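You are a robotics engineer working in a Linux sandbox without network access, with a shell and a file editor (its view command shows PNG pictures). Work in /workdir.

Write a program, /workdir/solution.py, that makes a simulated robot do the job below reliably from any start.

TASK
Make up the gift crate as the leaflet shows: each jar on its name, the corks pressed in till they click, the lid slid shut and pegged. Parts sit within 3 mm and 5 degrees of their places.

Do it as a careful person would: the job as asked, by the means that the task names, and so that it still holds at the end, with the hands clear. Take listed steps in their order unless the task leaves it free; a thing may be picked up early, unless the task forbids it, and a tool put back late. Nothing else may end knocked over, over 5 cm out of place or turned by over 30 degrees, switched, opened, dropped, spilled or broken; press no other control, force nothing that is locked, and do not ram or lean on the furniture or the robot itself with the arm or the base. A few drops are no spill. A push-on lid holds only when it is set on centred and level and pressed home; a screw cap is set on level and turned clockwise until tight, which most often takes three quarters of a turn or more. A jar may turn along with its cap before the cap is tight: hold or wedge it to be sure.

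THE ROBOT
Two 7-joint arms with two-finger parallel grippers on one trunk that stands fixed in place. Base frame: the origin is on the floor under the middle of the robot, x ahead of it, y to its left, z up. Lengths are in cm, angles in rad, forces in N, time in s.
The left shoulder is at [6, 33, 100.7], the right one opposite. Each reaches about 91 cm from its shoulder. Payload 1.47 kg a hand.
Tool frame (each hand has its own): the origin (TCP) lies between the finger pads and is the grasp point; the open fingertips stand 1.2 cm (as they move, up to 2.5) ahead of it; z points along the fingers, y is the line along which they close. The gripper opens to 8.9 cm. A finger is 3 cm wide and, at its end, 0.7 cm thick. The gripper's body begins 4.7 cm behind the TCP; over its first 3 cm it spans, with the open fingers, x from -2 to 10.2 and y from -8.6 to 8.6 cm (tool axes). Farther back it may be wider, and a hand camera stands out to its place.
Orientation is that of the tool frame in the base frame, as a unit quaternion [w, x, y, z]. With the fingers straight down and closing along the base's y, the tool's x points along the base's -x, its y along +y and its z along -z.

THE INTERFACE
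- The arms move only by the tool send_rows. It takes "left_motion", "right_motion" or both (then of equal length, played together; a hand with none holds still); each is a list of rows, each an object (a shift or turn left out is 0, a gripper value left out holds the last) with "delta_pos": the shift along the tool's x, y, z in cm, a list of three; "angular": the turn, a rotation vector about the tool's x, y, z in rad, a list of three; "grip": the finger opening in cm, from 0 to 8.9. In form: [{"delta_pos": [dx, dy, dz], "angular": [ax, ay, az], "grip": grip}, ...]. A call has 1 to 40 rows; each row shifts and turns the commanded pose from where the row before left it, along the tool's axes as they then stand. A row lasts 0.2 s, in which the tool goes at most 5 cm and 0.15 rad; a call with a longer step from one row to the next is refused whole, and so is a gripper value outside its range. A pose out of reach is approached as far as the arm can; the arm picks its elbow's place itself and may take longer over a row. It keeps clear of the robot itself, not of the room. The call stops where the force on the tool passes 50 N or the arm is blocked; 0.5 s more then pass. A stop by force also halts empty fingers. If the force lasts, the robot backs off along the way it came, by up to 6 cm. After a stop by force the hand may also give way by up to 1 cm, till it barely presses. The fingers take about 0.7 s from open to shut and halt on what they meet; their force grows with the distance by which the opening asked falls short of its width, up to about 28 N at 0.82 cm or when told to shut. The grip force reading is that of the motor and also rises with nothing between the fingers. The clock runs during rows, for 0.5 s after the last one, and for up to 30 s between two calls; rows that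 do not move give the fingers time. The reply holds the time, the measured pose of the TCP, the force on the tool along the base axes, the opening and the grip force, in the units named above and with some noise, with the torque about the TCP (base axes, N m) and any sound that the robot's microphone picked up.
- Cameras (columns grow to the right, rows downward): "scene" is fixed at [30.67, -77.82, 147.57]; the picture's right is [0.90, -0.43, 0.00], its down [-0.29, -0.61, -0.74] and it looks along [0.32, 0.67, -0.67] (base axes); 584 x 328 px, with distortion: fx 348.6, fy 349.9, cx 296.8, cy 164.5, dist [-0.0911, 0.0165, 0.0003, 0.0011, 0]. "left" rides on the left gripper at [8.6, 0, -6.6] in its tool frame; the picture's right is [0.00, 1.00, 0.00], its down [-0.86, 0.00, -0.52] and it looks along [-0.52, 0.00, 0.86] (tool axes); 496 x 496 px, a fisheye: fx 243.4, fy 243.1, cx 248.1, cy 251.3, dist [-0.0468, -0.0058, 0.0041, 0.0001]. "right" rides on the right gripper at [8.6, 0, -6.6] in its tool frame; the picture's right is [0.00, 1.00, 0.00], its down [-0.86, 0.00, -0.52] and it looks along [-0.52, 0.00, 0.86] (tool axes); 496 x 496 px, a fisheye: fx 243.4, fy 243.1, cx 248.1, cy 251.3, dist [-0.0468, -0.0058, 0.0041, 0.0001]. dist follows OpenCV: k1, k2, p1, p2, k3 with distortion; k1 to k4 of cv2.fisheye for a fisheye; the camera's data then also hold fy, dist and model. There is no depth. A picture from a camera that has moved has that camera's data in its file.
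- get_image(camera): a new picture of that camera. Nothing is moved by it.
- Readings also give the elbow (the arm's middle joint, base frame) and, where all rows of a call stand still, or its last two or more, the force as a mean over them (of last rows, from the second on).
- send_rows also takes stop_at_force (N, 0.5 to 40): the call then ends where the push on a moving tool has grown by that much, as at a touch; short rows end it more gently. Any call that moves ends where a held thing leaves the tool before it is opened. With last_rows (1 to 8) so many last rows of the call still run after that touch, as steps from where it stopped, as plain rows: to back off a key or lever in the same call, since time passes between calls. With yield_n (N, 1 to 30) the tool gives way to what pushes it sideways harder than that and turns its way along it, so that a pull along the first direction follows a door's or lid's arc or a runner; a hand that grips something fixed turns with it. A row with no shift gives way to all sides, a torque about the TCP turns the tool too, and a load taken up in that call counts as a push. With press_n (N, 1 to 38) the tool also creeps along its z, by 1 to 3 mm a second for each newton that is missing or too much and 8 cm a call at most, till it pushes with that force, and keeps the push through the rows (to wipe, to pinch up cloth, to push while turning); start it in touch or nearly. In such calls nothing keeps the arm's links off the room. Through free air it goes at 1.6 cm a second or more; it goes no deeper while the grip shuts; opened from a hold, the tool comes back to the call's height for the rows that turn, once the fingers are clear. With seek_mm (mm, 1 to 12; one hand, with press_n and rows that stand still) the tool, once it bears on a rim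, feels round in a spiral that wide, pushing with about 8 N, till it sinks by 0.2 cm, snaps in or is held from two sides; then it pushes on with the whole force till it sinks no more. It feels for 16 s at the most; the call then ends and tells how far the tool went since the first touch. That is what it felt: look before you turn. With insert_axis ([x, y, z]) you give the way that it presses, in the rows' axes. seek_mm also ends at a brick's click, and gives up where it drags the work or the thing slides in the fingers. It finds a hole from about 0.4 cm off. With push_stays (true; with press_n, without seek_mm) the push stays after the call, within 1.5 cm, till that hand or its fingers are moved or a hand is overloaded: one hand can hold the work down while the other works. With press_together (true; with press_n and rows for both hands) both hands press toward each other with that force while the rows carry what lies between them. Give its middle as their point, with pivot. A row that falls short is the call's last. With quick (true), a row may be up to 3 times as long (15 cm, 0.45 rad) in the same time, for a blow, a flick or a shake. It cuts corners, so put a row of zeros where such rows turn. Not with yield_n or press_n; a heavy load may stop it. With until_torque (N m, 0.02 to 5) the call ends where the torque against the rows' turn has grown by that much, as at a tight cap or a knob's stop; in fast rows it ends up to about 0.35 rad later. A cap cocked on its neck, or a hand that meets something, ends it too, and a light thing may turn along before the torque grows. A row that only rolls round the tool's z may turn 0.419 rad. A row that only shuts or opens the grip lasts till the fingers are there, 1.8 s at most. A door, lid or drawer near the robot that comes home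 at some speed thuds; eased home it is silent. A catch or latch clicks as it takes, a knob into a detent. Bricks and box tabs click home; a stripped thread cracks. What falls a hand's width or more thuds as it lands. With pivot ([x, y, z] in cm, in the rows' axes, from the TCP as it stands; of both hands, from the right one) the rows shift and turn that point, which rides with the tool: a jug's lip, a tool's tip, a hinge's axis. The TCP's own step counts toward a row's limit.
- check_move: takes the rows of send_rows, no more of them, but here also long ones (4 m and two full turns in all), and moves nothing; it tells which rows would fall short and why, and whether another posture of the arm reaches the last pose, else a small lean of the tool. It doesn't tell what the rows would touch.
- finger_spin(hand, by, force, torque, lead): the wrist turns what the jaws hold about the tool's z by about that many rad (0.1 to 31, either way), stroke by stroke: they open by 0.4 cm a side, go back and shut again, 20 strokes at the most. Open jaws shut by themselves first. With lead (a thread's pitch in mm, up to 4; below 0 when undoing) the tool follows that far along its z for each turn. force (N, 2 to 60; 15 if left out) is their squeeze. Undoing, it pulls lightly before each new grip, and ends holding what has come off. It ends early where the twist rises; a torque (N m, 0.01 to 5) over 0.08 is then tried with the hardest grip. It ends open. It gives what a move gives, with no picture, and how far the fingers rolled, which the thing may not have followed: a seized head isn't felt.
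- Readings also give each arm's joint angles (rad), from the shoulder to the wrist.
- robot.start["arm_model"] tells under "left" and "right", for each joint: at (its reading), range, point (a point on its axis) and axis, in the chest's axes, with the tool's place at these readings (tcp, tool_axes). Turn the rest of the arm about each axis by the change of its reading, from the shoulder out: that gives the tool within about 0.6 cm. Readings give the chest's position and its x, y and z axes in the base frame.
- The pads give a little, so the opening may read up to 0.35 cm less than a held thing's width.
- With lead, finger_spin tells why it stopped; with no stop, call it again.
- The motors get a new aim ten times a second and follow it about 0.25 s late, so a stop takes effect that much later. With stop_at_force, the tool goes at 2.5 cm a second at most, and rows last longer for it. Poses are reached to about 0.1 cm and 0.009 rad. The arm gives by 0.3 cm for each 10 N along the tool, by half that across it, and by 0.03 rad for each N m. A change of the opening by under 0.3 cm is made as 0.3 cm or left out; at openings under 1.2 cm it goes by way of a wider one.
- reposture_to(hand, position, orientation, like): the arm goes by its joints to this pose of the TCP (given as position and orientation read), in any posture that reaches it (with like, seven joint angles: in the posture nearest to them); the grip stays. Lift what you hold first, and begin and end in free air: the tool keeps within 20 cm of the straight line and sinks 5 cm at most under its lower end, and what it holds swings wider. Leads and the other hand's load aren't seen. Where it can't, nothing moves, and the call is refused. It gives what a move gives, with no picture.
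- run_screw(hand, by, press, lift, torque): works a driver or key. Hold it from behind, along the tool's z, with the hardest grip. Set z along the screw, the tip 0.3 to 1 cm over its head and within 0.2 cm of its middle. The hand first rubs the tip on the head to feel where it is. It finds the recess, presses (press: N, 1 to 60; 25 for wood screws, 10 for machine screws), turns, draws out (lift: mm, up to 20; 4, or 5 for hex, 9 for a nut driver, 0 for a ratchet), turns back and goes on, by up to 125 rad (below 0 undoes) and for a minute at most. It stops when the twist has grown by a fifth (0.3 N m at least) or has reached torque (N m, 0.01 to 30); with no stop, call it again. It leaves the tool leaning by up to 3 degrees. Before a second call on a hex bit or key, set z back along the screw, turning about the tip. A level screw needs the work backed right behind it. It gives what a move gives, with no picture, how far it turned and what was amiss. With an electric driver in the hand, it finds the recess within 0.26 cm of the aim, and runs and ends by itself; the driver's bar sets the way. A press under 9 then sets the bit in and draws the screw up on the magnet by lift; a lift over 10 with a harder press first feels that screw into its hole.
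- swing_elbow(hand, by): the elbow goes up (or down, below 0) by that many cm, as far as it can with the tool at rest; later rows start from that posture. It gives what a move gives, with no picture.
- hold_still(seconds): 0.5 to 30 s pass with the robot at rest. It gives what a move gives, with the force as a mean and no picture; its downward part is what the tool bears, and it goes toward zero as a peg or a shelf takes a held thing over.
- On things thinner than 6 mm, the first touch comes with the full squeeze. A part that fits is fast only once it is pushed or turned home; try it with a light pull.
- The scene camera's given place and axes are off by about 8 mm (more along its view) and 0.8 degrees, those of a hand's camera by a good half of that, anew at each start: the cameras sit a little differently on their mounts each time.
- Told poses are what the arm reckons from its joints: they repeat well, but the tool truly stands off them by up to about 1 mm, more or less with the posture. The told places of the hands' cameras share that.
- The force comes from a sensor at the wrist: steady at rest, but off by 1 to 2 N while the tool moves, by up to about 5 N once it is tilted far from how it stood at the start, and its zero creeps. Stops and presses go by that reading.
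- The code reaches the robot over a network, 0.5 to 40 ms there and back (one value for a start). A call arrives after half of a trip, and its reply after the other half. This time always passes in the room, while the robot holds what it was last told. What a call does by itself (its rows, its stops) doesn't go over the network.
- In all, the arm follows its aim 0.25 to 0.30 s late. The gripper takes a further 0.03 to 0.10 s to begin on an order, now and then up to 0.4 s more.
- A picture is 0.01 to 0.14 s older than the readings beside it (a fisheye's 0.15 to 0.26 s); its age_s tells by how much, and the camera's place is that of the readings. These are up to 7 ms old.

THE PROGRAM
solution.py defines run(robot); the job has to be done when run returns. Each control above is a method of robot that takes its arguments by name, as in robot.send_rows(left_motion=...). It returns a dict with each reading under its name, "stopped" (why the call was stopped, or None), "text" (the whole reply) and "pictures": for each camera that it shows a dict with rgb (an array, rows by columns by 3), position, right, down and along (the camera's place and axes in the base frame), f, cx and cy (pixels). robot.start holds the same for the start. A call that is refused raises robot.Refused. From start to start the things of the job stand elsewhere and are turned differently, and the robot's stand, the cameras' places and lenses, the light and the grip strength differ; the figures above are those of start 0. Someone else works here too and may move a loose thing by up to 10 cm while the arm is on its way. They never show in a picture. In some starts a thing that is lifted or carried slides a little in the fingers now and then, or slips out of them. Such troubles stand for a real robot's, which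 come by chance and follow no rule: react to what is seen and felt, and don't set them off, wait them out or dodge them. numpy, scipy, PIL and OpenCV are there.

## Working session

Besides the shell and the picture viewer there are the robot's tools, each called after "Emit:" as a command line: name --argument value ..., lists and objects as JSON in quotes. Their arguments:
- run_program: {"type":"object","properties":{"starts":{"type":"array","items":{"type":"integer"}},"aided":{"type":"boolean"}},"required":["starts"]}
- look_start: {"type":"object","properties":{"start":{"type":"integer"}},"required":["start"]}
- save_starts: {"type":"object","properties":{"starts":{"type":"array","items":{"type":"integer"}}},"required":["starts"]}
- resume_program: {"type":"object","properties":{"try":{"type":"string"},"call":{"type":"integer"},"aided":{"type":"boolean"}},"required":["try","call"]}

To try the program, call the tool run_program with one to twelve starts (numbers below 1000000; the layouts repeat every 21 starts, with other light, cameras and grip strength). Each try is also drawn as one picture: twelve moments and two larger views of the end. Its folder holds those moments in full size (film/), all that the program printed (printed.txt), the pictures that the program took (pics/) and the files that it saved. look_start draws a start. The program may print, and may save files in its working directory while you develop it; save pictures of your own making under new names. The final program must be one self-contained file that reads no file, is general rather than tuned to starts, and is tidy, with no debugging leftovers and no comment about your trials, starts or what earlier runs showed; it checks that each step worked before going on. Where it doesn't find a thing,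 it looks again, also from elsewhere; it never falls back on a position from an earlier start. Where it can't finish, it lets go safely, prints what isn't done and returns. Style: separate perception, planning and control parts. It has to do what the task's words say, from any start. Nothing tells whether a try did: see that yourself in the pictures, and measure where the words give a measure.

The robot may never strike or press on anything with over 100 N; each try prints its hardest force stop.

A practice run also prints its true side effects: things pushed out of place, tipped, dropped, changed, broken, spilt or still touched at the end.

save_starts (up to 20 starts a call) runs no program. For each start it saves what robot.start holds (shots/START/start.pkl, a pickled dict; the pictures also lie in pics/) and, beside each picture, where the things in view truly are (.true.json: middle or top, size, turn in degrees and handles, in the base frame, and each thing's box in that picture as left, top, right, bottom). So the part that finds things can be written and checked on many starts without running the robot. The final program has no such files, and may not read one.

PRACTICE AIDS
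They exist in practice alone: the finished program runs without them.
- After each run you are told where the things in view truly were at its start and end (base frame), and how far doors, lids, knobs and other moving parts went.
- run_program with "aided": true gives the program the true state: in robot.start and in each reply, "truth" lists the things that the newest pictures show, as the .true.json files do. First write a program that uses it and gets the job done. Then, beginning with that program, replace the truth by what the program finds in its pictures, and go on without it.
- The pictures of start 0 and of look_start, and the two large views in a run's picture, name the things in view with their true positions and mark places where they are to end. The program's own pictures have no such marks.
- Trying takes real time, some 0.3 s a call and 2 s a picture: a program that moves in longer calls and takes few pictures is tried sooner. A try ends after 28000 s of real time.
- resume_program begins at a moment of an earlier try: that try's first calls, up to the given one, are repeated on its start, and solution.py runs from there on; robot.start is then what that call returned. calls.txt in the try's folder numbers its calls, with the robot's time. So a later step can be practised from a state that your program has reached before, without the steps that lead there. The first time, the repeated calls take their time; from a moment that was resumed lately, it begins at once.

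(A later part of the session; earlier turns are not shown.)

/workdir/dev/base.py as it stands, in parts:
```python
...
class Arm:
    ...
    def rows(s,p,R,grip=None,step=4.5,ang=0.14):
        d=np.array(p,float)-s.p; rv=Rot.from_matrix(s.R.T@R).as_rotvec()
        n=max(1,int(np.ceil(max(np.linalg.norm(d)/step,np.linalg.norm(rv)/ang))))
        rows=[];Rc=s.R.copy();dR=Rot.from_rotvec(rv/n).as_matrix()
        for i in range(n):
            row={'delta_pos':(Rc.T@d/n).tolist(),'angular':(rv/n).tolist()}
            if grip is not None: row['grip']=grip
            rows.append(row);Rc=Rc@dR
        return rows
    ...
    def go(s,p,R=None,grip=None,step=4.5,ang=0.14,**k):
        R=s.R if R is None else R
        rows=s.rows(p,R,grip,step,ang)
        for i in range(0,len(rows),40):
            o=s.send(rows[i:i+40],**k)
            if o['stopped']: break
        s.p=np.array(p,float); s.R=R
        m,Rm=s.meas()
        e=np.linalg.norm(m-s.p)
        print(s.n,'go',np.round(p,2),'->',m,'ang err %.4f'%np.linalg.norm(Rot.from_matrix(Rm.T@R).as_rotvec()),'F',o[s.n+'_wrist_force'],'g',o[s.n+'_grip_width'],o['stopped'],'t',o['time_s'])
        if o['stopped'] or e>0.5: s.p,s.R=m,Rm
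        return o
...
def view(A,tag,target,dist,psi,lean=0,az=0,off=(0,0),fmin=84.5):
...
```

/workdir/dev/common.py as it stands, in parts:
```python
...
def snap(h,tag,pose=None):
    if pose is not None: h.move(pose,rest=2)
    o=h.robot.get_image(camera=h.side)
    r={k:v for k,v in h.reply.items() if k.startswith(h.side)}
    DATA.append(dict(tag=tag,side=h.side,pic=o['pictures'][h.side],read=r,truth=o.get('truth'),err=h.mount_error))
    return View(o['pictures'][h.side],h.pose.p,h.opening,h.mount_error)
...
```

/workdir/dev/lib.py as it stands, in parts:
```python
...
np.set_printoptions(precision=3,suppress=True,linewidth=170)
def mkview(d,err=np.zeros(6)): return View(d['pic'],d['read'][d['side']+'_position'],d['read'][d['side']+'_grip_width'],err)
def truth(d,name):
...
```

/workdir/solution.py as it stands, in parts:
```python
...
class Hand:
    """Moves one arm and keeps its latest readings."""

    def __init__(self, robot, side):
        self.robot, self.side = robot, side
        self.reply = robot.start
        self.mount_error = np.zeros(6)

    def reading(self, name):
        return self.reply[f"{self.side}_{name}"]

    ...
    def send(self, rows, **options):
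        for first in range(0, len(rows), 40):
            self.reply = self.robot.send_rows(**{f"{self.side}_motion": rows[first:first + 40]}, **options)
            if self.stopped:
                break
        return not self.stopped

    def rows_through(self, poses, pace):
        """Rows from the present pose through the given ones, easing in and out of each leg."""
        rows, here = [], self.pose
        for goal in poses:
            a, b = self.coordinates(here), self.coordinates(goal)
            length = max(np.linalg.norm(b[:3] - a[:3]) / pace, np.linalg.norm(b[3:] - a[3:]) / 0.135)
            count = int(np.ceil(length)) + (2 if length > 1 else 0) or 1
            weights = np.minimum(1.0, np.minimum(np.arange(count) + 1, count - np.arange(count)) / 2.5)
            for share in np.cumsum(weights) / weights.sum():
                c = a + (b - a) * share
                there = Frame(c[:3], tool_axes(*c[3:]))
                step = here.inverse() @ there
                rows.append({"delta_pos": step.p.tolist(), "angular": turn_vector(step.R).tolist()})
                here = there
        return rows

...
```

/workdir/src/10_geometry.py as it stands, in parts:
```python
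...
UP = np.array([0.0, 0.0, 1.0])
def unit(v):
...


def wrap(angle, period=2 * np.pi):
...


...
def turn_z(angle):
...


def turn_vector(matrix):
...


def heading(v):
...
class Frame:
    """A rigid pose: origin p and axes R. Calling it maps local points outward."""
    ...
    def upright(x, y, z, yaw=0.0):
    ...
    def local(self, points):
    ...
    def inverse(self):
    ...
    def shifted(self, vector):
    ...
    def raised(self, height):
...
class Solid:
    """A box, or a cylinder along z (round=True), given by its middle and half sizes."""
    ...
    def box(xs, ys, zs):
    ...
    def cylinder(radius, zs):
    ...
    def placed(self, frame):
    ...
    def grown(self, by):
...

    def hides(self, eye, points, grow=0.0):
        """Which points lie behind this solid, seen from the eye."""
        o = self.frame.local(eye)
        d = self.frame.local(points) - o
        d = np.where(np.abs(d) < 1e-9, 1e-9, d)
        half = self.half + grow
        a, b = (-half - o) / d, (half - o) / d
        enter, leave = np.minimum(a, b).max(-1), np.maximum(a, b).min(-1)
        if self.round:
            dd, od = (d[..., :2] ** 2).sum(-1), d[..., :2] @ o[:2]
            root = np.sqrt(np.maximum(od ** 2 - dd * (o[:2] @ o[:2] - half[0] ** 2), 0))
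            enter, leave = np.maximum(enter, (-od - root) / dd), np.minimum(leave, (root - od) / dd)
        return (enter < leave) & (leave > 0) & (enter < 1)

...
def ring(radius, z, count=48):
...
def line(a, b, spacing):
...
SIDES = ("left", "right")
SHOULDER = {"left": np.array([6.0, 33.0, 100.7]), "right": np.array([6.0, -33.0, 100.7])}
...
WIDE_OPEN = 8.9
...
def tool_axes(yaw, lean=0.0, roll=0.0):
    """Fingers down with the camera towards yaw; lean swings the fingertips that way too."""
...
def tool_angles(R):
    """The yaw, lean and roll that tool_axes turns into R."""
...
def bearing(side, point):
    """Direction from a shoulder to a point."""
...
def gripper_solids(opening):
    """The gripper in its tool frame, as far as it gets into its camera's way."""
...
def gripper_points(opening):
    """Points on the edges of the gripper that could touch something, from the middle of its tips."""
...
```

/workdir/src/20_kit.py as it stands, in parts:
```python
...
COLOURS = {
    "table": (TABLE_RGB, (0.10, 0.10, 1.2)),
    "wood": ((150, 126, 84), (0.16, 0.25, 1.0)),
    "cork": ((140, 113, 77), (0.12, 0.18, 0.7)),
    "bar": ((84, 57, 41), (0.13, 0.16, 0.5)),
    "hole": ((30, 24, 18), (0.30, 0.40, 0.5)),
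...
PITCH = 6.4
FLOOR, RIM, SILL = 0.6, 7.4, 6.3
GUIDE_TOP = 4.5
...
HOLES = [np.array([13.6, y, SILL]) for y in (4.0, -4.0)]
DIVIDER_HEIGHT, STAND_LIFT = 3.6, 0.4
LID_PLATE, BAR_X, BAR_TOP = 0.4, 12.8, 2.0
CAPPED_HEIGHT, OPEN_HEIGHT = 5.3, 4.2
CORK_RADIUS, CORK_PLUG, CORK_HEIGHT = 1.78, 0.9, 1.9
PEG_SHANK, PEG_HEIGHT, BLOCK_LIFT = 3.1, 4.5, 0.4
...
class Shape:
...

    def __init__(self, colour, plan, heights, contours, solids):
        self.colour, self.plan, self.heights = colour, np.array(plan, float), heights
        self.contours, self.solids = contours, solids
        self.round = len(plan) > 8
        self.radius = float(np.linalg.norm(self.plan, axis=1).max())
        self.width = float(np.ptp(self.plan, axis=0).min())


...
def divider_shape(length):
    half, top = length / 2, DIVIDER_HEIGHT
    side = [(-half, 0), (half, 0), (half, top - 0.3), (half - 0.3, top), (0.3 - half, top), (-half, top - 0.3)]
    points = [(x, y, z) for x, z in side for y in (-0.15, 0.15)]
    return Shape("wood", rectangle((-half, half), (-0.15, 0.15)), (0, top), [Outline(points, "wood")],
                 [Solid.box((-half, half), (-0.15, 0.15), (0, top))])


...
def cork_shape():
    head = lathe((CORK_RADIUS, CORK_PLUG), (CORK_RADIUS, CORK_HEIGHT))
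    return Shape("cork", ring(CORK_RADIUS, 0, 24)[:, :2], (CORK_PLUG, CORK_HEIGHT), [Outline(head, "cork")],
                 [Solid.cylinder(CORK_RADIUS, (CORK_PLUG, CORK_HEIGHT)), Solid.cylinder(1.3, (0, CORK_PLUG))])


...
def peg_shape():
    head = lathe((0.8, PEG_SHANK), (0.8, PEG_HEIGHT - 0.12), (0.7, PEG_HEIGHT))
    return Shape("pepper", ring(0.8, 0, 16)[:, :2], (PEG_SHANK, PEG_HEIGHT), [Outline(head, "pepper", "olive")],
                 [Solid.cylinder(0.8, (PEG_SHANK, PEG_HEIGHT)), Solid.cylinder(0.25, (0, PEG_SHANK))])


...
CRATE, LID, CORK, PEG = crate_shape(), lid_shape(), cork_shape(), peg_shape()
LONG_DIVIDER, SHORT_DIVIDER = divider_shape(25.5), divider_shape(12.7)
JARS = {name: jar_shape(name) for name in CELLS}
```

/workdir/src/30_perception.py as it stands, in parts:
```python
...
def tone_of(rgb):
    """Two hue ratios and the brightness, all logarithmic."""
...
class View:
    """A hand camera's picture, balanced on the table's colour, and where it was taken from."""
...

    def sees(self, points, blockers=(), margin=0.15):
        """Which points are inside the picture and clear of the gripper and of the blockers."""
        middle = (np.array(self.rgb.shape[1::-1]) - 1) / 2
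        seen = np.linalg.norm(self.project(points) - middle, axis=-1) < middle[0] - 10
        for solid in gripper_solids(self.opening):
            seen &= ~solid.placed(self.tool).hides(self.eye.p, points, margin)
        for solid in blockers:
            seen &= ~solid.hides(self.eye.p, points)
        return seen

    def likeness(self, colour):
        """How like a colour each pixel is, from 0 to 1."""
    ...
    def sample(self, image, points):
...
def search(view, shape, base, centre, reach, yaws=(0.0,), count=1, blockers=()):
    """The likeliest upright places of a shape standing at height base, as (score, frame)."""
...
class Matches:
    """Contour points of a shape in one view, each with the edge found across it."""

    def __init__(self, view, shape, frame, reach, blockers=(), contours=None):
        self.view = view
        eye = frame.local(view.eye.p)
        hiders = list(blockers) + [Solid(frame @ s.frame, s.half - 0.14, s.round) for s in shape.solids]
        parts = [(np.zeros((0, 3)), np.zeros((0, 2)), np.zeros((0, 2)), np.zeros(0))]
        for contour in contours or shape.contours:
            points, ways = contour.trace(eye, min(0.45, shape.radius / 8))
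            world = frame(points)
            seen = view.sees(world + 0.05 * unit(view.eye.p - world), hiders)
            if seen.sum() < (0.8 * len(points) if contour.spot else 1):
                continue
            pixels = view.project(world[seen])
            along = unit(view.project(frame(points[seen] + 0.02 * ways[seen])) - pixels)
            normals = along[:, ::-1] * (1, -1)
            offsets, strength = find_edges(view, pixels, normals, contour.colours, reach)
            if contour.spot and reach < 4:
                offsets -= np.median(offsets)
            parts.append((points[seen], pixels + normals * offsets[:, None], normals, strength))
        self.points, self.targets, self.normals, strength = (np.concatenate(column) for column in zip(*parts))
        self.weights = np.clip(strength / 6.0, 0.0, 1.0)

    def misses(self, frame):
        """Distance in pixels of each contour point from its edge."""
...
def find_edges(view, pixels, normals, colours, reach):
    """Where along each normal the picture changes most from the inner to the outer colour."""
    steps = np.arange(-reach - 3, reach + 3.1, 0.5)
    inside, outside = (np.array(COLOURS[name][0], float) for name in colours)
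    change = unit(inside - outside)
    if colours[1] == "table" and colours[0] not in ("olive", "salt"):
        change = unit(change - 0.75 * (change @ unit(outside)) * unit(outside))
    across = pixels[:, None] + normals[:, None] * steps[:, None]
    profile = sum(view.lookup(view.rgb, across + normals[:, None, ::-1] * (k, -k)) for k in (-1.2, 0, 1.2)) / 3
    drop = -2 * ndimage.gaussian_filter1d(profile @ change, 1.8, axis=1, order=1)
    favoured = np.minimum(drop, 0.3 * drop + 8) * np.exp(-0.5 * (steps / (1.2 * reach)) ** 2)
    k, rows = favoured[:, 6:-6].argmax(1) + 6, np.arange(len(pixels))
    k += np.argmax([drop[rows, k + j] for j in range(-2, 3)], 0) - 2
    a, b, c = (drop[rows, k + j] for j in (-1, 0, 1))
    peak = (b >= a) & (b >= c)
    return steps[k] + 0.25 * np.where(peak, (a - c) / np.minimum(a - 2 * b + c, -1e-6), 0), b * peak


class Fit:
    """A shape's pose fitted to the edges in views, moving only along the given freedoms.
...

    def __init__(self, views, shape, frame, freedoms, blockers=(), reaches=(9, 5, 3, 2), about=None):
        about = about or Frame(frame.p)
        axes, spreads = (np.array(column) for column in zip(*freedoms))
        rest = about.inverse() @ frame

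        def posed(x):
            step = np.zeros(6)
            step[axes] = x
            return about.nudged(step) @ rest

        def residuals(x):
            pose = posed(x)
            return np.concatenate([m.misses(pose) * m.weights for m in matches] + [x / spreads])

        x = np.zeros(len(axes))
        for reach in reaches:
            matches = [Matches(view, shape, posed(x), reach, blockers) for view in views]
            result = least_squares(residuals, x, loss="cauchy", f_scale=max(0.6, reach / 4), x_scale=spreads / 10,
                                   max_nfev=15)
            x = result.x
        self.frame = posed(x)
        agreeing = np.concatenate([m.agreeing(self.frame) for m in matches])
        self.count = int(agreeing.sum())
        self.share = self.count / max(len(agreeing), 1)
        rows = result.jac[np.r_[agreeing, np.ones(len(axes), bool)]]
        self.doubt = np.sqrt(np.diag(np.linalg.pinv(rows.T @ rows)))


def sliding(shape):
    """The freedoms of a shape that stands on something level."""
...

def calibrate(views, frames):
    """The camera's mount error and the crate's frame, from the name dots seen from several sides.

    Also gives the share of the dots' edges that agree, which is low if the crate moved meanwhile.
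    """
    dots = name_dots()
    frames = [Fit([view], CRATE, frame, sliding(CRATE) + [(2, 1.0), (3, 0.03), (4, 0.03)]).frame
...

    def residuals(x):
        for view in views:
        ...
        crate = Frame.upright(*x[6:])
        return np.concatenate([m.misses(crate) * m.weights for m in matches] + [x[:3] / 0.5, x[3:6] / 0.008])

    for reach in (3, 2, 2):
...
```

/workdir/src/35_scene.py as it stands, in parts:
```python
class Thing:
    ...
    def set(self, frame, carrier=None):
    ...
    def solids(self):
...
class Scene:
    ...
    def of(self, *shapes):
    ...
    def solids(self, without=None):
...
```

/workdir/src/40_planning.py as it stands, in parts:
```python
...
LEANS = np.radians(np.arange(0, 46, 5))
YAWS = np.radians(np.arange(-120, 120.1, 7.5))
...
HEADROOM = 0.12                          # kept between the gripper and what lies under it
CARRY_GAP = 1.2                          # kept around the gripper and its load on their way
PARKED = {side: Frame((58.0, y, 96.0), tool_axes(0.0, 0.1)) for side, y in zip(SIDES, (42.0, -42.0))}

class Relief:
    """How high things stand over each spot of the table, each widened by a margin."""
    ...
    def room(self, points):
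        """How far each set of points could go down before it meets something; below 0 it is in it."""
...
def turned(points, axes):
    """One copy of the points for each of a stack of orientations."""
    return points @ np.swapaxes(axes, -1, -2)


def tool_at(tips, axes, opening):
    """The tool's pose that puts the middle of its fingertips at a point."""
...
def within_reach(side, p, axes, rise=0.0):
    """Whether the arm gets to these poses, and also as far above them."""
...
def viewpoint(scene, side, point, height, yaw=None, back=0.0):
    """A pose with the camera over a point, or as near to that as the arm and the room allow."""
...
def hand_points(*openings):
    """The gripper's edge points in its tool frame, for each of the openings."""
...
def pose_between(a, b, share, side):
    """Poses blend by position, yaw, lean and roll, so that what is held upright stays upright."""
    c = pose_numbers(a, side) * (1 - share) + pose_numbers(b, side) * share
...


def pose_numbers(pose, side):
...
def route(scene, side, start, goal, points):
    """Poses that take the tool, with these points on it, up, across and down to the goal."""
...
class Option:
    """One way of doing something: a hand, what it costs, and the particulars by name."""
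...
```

```bash
cd /workdir && python3 - <<'E'
p='src/30_perception.py'; s=open(p).read()
s=s.replace('''    def __init__(self, view, shape, frame, reach, blockers=(), contours=None):''','''    def __init__(self, view, shape, frame, reach, blockers=(), contours=None, ground="table"):''')
s=s.replace('''hiders = list(blockers) + [Solid(frame @ s.frame, s.half - 0.14, s.round) for s in shape.solids]''','''hiders = list(blockers) + [solid.placed(frame).grown(-0.14) for solid in shape.solids]''')
s=s.replace('''            offsets, strength = find_edges(view, pixels, normals, contour.colours, reach)
''','''            colours = [ground if colour == "table" else colour for colour in contour.colours]
            offsets, strength = find_edges(view, pixels, normals, colours, reach)
''')
s=s.replace('''colours[0] not in ("olive", "salt")''','''colours[0] not in ("olive", "salt", "juniper")''')
s=s.replace('''reaches=(9, 5, 3, 2), about=None):''','''reaches=(9, 5, 3, 2), about=None, ground="table"):''')
s=s.replace('''Matches(view, shape, posed(x), reach, blockers) for''','''Matches(view, shape, posed(x), reach, blockers, ground=ground) for''')
s=s.replace('''    def sees(self, points, blockers=(), margin=0.15):''','''    def sees(self, points, blockers=(), margin=0.1):''')
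s=s.replace('''        for solid in gripper_solids(self.opening):
            seen &= ~solid.placed(self.tool).hides(self.eye.p, points, margin)
        for solid in blockers:
            seen &= ~solid.hides(self.eye.p, points)
        return seen
''','''        seen &= self.eye.local(points)[..., 2] > 0
        gripper = [solid.placed(self.tool).grown(margin) for solid in gripper_solids(self.opening)]
        for solid in gripper + self.between(blockers, points):
            seen[seen] = ~solid.hides(self.eye.p, points[seen])
        return seen

    def between(self, solids, points):
        """Those of the solids that may stand between the camera and the points."""
        rays = unit(points.reshape(-1, 3) - self.eye.p)
        ahead = unit(rays.mean(0))
        width = np.arccos(np.clip((rays @ ahead).min(), -1, 1))
        kept = []
        for solid in solids:
            way = solid.frame.p - self.eye.p
            size = np.arcsin(min(1.0, np.linalg.norm(solid.half) / np.linalg.norm(way)))
            if np.arccos(np.clip(unit(way) @ ahead, -1, 1)) < width + size or size > 1.5:
                kept.append(solid)
        return kept
''')
s=s.replace('''def calibrate(views, frames):
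    """The camera's mount error and the crate's frame, from the name dots seen from several sides.

    Also gives the share of the dots' edges that agree, which is low if the crate moved meanwhile.
    """''','''def calibrate(views, frames, table=None):
    """The camera's mount error and the crate's frame, from the name dots seen from several sides.

    Also gives the share of the dots' edges that agree, which is low if the crate moved meanwhile.
    The table's height, where it has been felt, steadies the result.
    """''')
s=s.replace('''        return np.concatenate([m.misses(crate) * m.weights for m in matches] + [x[:3] / 0.5, x[3:6] / 0.008])
''','''        felt = np.full(25, 0.0 if table is None else (x[8] - table) / 0.05)
        return np.concatenate([m.misses(crate) * m.weights for m in matches] + [x[:3] / 0.5, x[3:6] / 0.008, felt])
''')
s+='''

def find_leaflet(view, table):
    """The frame of the leaflet's foot: the near border of the large white patch behind the kit."""
    xs, ys = np.arange(70, 115, 0.25), np.arange(-55, 55, 0.25)
    ground = np.stack(np.broadcast_arrays(xs[:, None], ys, table), -1)
    tone = view.sample(view.tone, ground) - tone_of(COLOURS["salt"][0])
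    white = (np.abs(tone[..., :2]).max(-1) < 0.12) & (tone[..., 2] > -0.3)
    patches, count = ndimage.label(ndimage.binary_closing(white, iterations=2))
    if not count:
        return None
    points = ground[patches == 1 + np.bincount(patches.ravel())[1:].argmax()][:, None, :2].astype(np.float32)
    corners = cv2.approxPolyDP(cv2.convexHull(points), 0.7, True)[:, 0]
    sides = np.roll(corners, -1, 0) - corners
    k = sides[:, 1].argmin()
    if not 34 < np.linalg.norm(sides[k]) < 50:
        return None
    return Frame.upright(*(corners[k] + sides[k] / 2), table, heading(sides[k]))


def is_hollow_yellow(view, frame):
    """Tells the open saffron jar from the capped honey jar, by the shading and hue of its top."""
    top = np.vstack([ring(radius, OPEN_HEIGHT + 0.5, 24) for radius in (0.4, 0.8, 1.2)])
    tone = view.sample(view.tone, frame(top))
    shading = np.subtract(*np.percentile(tone[:, 2], (85, 15)))
    return (min(shading, 0.3) - 0.13) / 0.07 > (np.median(tone[:, 0]) - 0.14) / 0.025


def is_bare_table(view, point, radius, blockers):
    disc = np.vstack([ring(r, 0.0, 32) for r in np.linspace(0.3, radius, 8)]) + point
    seen = view.sees(disc, blockers)
    return seen.mean() > 0.7 and (view.sample(view.likeness("table"), disc[seen]) > 0.3).mean() > 0.97
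'''
open(p,'w').write(s)

p='src/10_geometry.py'; s=open(p).read()
s=s.replace('''    def hides(self, eye, points, grow=0.0):''','''    def hides(self, eye, points):''')
s=s.replace('''        half = self.half + grow
''','''        half = self.half
''')
open(p,'w').write(s)

p='src/20_kit.py'; s=open(p).read()
s=s.replace('''    def __init__(self, colour, plan, heights, contours, solids):
''','''    def __init__(self, colour, plan, heights, contours, solids, lift=0.0, min_score=0.5):
        self.lift, self.min_score = lift, min_score
''')
s=s.replace('''[Solid.box((-half, half), (-0.15, 0.15), (0, top))])''','''[Solid.box((-half, half), (-0.15, 0.15), (0, top))], STAND_LIFT, 0.38)''')
s=s.replace('''Solid.cylinder(0.25, (0, PEG_SHANK))])''','''Solid.cylinder(0.25, (0, PEG_SHANK))], BLOCK_LIFT, 0.42)''')
s=s.replace('''Solid.cylinder(1.3, (0, CORK_PLUG))])''','''Solid.cylinder(1.4, (0, CORK_PLUG))], 0.0, 0.6)''')
open(p,'w').write(s)

p='src/35_scene.py'; s=open(p).read()
s+='''
    def crowds(self, shape, frame, without=None):
        """Whether a shape at this frame would share its place with a thing known to be there."""
        plan = footprint(shape, frame)
        return any(cv2.intersectConvexConvex(plan, footprint(thing.shape, thing.frame))[0]
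                   > 0.25 * min(cv2.contourArea(plan), cv2.contourArea(footprint(thing.shape, thing.frame)))
                   for thing in self.things if thing not in (without, self.held))

    def spot(self, view, shape, centre, reach, yaws, count=1, without=None):
        """Where things of a shape that aren't known yet stand in a view, the surest first."""
        blockers = [solid for thing in self.things if thing not in (without, self.held) for solid in thing.solids()]
        found = []
        for score, frame in search(view, shape, self.table + shape.lift, centre, reach, yaws, count + 2, blockers):
            if len(found) == count or score < shape.min_score or self.crowds(shape, frame, without):
                continue
            if shape.colour in ("honey", "saffron") and is_hollow_yellow(view, frame) != (shape.colour == "saffron"):
                continue
            fit = Fit([view], shape, frame, sliding(shape), blockers)
            if fit.share > 0.6 and fit.doubt[:2].max() < 0.2:
                found.append(fit.frame)
        return found

    def track(self, view, thing):
        """Fits a thing anew near where it was; tells whether the view shows it there."""
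        if thing is self.crate:
            blockers = self.solids(thing) + (self.held.solids() if self.held else [])
            fit = Fit([view], CRATE, thing.frame, sliding(CRATE), blockers)
            frames = [fit.frame] if fit.share > 0.7 and fit.count > 60 and fit.doubt[:2].max() < 0.05 else []
        else:
            yaws = (0.0,) if thing.shape.round else thing.frame.yaw + np.radians(np.arange(-3, 4, 1.5))
            frames = self.spot(view, thing.shape, thing.frame.p, 1.0, yaws, without=thing)
        if frames:
            thing.set(frames[0])
        return bool(frames)


def footprint(shape, frame):
    plan = shape.plan + np.sign(shape.plan) * (0.0, 0.8 * (shape.width < 1))
    return frame(np.c_[plan, np.zeros(len(plan))])[:, :2].astype(np.float32)
'''
open(p,'w').write(s)

p='src/40_planning.py'; s=open(p).read()
s+='''

def plan_rigid(scene, thing, grips, journeys, width, opening):
    """The cheapest hand, grip and journey for a thing that is taken in one of a few set ways.

    Grips are (cost, tool pose in the thing's frame), journeys (cost, frames that the thing goes through).
    """
    reliefs = [Relief(scene.solids(without=thing), scene.table, margin) for margin in (0.5, 0.2)]
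    points = hand_points(width, opening)
    options = sorted((Option(a + b, side, grip=grip, journey=journey, opening=opening)
                      for (a, grip), (b, journey), side in product(grips, journeys, SIDES)), key=lambda o: o.cost)
    for relief in reliefs:
        for option in options:
            poses = [frame @ option.grip for frame in (thing.frame, thing.frame.raised(RIM + 1), *option.journey)]
            if all(within_reach(option.side, pose.p, pose.R) and relief.room(pose(points)) > 0 for pose in poses):
                return option
    return None


def edge_grips(top, yaws, width, depth, leans=LEANS[:8]):
    """Grips from above on an edge, with the lowest corner of the fingertips at this depth."""
    return [(lean, tool_at(top - UP * (depth - 1.5 * np.sin(lean)), tool_axes(yaw, lean), width))
            for yaw, lean in product(yaws, leans)]


def plan_divider(scene, divider, seat):
    """The divider is as long as the crate is wide inside, so it goes in askew and is then turned square."""
    long = divider.shape is LONG_DIVIDER
    grips = [(cost + 0.05 * abs(along), grip) for along in ((0.0, 3.2, -3.2, 6.4, -6.4) if long else (3.0, -3.0))
             for cost, grip in edge_grips(np.array([along, 0, DIVIDER_HEIGHT]), (0.0, np.pi), 0.3, 1.8)]
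    journeys = []
    for flip, skew in product((0.0, np.pi), np.radians((17, -17) if long else (28, -28))):
        down = scene.crate.frame @ seat @ Frame.upright(0, 0, 0, flip)
        square = down.raised(GUIDE_TOP + 0.45 - FLOOR)
        askew = square @ Frame.upright(0, 0, 0, skew)
        turning = abs(wrap(down.yaw + skew - divider.frame.yaw))
        journeys.append((0.3 * turning, [askew.raised(RIM + 0.7 - GUIDE_TOP), askew, square, down]))
    return plan_rigid(scene, divider, grips, journeys, 0.3, 2.0)


LID_SHUT = Frame((HOLES[0][0] - BAR_X, 0.0, SILL))
LID_TRAVEL = 27.2     # from where its leading edge is level with the crate's low end


def plan_lid(scene, lid):
    grips = [(cost + 0.1 * abs(along), grip) for along in (0.0, 2.0, -2.0)
             for cost, grip in edge_grips(np.array([BAR_X, along, BAR_TOP]), (np.pi / 2, -np.pi / 2), 1.6, 1.35)]
    journey = [scene.crate.frame @ LID_SHUT.shifted((out, 0, up)) for out, up in ((LID_TRAVEL + 2, 2), (8, 0), (0, 0))]
    return plan_rigid(scene, lid, grips, [(0.0, journey)], 1.6, 3.4)


def plan_drag(scene):
    """Draws the crate by its front wall to where both arms work in it with ease; None if that gains little."""
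    crate = scene.crate
    relief = Relief([solid for thing in scene.things if thing is not crate and not thing.packed
                     for solid in thing.solids()] + scene.fixtures, scene.table, 0.8)
    corners = np.c_[CRATE.plan, np.full(4, 0.1)]
    outline = np.vstack([line(corners[k - 1], corners[k], 0.4) for k in range(4)])

    def strain(frame):
        ends = frame([(-1.5 * PITCH, 0, 0), (1.5 * PITCH, 0, 0)])
        return max(EASY_REACH, *(np.linalg.norm((end - SHOULDER[side])[:2]) for end, side in zip(ends, SIDES)))

    def blocked(frame):
        return np.sum(relief.room(frame(outline)[:, None]) < 0)

    options = []
    for dx, dy, turning in product(np.arange(0, -12.1, -1.0), np.arange(-6, 6.1, 1.5), (0.0, -0.08, 0.08, -0.16, 0.16)):
        way = [Frame(crate.frame.p + k * np.array([dx, dy, 0]), turn_z(crate.frame.yaw + k * turning))
               for k in np.linspace(0, 1, 9)]
        gain = strain(crate.frame) - strain(way[-1])
        if gain > 1.0:
            options.append((0.25 * np.hypot(dx, dy) + 4 * abs(turning) - gain, way))
    grips = edge_grips(np.array([0.0, -6.8, RIM]), (0.0, np.pi), 0.8, 1.9, LEANS)
    for _, way in sorted(options, key=lambda option: option[0]):
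        counts = [blocked(frame) for frame in way]
        if counts[-1] == 0 and max(counts) <= counts[0]:
            return plan_rigid(scene, crate, grips, [(0.0, way[-1:])], 0.8, 2.2)
    return None


def plan_nudge(scene, jar, goal):
    """A push with the side of the shut fingertips that slides a packed jar to its place."""
    way = (goal - jar.frame.p) * (1, 1, 0)
    length, way = np.linalg.norm(way), unit(way)
    across = np.cross(UP, way)
    top = jar.frame.p[2] + jar.shape.heights[1]
    lowest = max(top - 1.0, scene.crate.frame.p[2] + FLOOR + DIVIDER_HEIGHT + HEADROOM)
    riders = [thing for thing in scene.of(CORK) if np.linalg.norm((thing.frame.p - jar.frame.p)[:2]) < 1.5]
    others = [solid for thing in scene.things if thing not in (jar, *riders) for solid in thing.solids()]
    relief = Relief(others + scene.fixtures, scene.table, 0.15)
    rounds = [(jar.shape.width / 2, top)] + [(CORK_RADIUS, cork.frame.p[2] + CORK_HEIGHT) for cork in riders]

    def meeting(points):
        """How far the points go along the way till they meet the jar."""
        along, aside = (points - jar.frame.p) @ way, (points - jar.frame.p) @ across
        return min(np.where((points[:, 2] < height) & (np.abs(aside) < radius),
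                            -along - np.sqrt(np.maximum(radius ** 2 - aside ** 2, 0)), np.inf).min()
                   for radius, height in rounds)

    options = [Option(lean + 0.8 * abs(skew) + 0.3 * (quarter % 2 == 0), side, axes=tool_axes(yaw, lean))
               for side, lean, quarter, skew in product(SIDES, LEANS[:8], range(4), np.radians((0, 15, -15, 30, -30)))
               for yaw in [heading(way) + quarter * np.pi / 2 + skew]]
    for option in sorted(options, key=lambda o: o.cost):
        points = turned(gripper_points(0.0), option.axes)
        points[:, 2] += (height := lowest - points[:, 2].min())
        low = points[points[:, 2] < top - 0.2]
        nose = low[low @ way > (low @ way).max() - 0.05].mean(0) * (1, 1, 0)
        shift = jar.frame.p * (1, 1, 0) - nose - 3.0 * way
        advance = [meeting(points + shift + UP * dz) for dz in (0.0, -0.12, 0.12)]
        if not np.isfinite(advance).all() or np.ptp(advance) > 0.15:
            continue
        poses = [tool_at(shift + UP * height + way * (advance[0] + more), option.axes, 0.0) for more in (-0.35, length)]
        if all(within_reach(option.side, pose.p, pose.R, 5.0) and relief.room(pose(hand_points(0.0))) > 0.05
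               for pose in poses):
            option.start, option.end = poses
            return option
    return None


def plan_press(scene, top, without=None):
    """Puts the lowest part of the shut fingertips on a point, as upright as the reach allows."""
    relief = Relief(scene.solids(without), scene.table, 0.3)
    options = [Option(lean + 0.1 * abs(yaw) + 0.02 * abs(bearing(side, top)), side, axes=tool_axes(yaw, lean), lean=lean)
               for side, lean, yaw in product(SIDES, LEANS[:8], YAWS[::2])]
    for option in sorted(options, key=lambda o: o.cost):
        option.pose = tool_at(top + option.axes[:, 0] * (1.3 if option.lean else 0.0), option.axes, 0.0)
        if (within_reach(option.side, option.pose.p, option.axes, 4.0)
                and relief.room(option.pose(hand_points(0.0))) > -0.15):
            return option
    return None


def free_spots(scene, thing, near):
    """Places on the table with room all round for a thing and the fingers, the nearest first."""
    relief = Relief(scene.solids(without=thing), scene.table, 0.0)
    disc = np.vstack([ring(radius, 0.1, 40) for radius in np.arange(0.5, 4.6, 0.25)])
    spots = [np.array([x, y, scene.table]) for x, y in product(np.arange(54.0, 80.0, 1.5), np.arange(-36.0, 40.0, 1.5))]
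    return sorted((spot for spot in spots if relief.room(disc + spot) > 0), key=lambda spot: np.linalg.norm(spot - near))
'''
s=s.replace('''PARKED = {''','''EASY_REACH = 70.5                        # from a shoulder, with the fingers straight down
PARKED = {''')
open(p,'w').write(s)
E
cat > src/50_control.py <<'E'
# ======================================================================================
# Control
# ======================================================================================

class Mishap(Exception):
    """A try at a step went wrong; the step may be tried again."""


class Hand:
    """Moves one arm and keeps its latest readings."""

    def __init__(self, robot, side, scene):
        self.robot, self.side, self.scene = robot, side, scene
        self.reply = robot.start
        self.mount_error = np.zeros(6)
        self.hold = None     # the frame of what it carries, in the tool frame

    def reading(self, name):
        return self.reply[f"{self.side}_{name}"]

    @property
    def pose(self):
        w, x, y, z = self.reading("orientation")
        return Frame(self.reading("position"), Rotation.from_quat([x, y, z, w]).as_matrix())

    @property
    def opening(self):
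        return max(0.0, float(self.reading("grip_width")))

    @property
    def force(self):
        return np.array(self.reading("wrist_force"), float)

    def send(self, rows, **options):
        """Plays the rows; tells whether they ran to their end."""
        for first in range(0, len(rows), 40):
            self.reply = self.robot.send_rows(**{f"{self.side}_motion": rows[first:first + 40]}, **options)
            if self.reply["stopped"]:
                break
        if self.hold:
            self.scene.held.set(self.pose @ self.hold)
        return not self.reply["stopped"]

    def rows_through(self, poses, pace, turn_pace=0.135):
        """Rows from the present pose through the given ones, easing in and out of each leg."""
        rows, here = [], self.pose
        for goal in poses:
            start, span = here, pose_numbers(goal, self.side) - pose_numbers(here, self.side)
            length = max(np.linalg.norm(span[:3]) / pace, np.linalg.norm(span[3:]) / turn_pace)
            count = int(np.ceil(length)) + (2 if length > 1 else 0) or 1
            weights = np.minimum(1.0, np.minimum(np.arange(count) + 1, count - np.arange(count)) / 2.5)
            for share in np.cumsum(weights) / weights.sum():
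                there = pose_between(start, goal, share, self.side)
                step = here.inverse() @ there
                rows.append({"delta_pos": step.p.tolist(), "angular": turn_vector(step.R).tolist()})
                here = there
        return rows

    def move(self, *poses, pace=4.0, grip=None):
        rows = self.rows_through(poses, pace) + [{}, {}]
        if grip is not None:
            rows[0]["grip"] = float(grip)
        if not self.send(rows):
            raise Mishap(f"the {self.side} arm was stopped: {self.reply['stopped']}")

    def travel(self, goal, grip=None):
        """Goes to a pose over everything that stands in the way."""
        points = hand_points(self.opening, self.opening if grip is None else grip)
        if self.hold:
            points = np.vstack([points, self.hold(self.scene.held.shape.underside)])
        *lift, goal = route(self.scene, self.side, self.pose, goal, points)
        if grip is not None and lift and self.opening < grip:
            self.move(lift.pop(0))
        self.move(*lift, goal, pace=2.5 if self.hold else 4.0, grip=grip)
        if np.linalg.norm(self.pose.p - goal.p) > 0.6:
            self.reposture(goal)

    def settle(self, goal):
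        """Goes a short way and takes out what is left of the servo's error."""
        for _ in range(3):
            self.move(goal, pace=1.0)
            if np.linalg.norm(self.pose.p - goal.p) < 0.06:
                break

    def creep(self, goal, force=5.0, pace=0.3, turn_pace=0.04):
        """Goes slowly till it is there or touches something; tells whether it got there."""
        if self.send(self.rows_through([goal], pace, turn_pace) + [{}], stop_at_force=force):
            return True
        if self.hold and self.opening < self.scene.held.shape.grip_width - 0.5:
            raise Mishap(f"the {self.scene.held.name} slipped out")
        return False

    def press(self, force, seconds=2.0, **options):
        """Pushes straight down with a force; starts in touch or nearly."""
        down = (-self.pose.R[2]).tolist()
        self.send([{} for _ in range(int(seconds / 0.2))], press_n=force, insert_axis=down, **options)

    def grip(self, opening):
        self.send([{"grip": float(opening)}, {}])

    def reposture(self, pose):
        """Goes to a pose with the elbow up and the shoulder well inside its range."""
        sign = 1 if self.side == "right" else -1
        ahead = bearing(self.side, pose.p)
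        like = [sign * ahead, 0.4, 0.0, 1.8, 0.0, 0.9, sign * wrap(ahead - tool_angles(pose.R)[0])]
        x, y, z, w = Rotation.from_matrix(pose.R).as_quat()
        self.reply = self.robot.reposture_to(hand=self.side, position=pose.p.tolist(),
                                             orientation=[w, x, y, z], like=like)

    def look(self, pose=None, grip=None):
        if pose:
            self.travel(pose, grip)
        picture = self.robot.get_image(camera=self.side)["pictures"][self.side]
        return View(picture, self.pose.p, self.opening, self.mount_error)

    def look_at(self, point, height=22.0, yaw=None, back=0.0):
        return self.look(viewpoint(self.scene, self.side, point, height, yaw, back), None if self.hold else WIDE_OPEN)
E
python3 - <<'E'
p='/workdir/src/20_kit.py'; s=open(p).read()
s=s.replace('''        self.width = float(np.ptp(self.plan, axis=0).min())
''','''        self.width = self.grip_width = float(np.ptp(self.plan, axis=0).min())
        corners = np.c_[self.plan, np.zeros(len(plan))]
        self.underside = np.vstack([line(corners[k - 1], corners[k], 1.0)[1:] for k in range(len(plan))])
''')
s=s.replace('''LONG_DIVIDER, SHORT_DIVIDER =''','''LID.grip_width, CRATE.grip_width = 1.6, 0.8
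LONG_DIVIDER, SHORT_DIVIDER =''')
open(p,'w').write(s)
E
```

```text
(no output)
```

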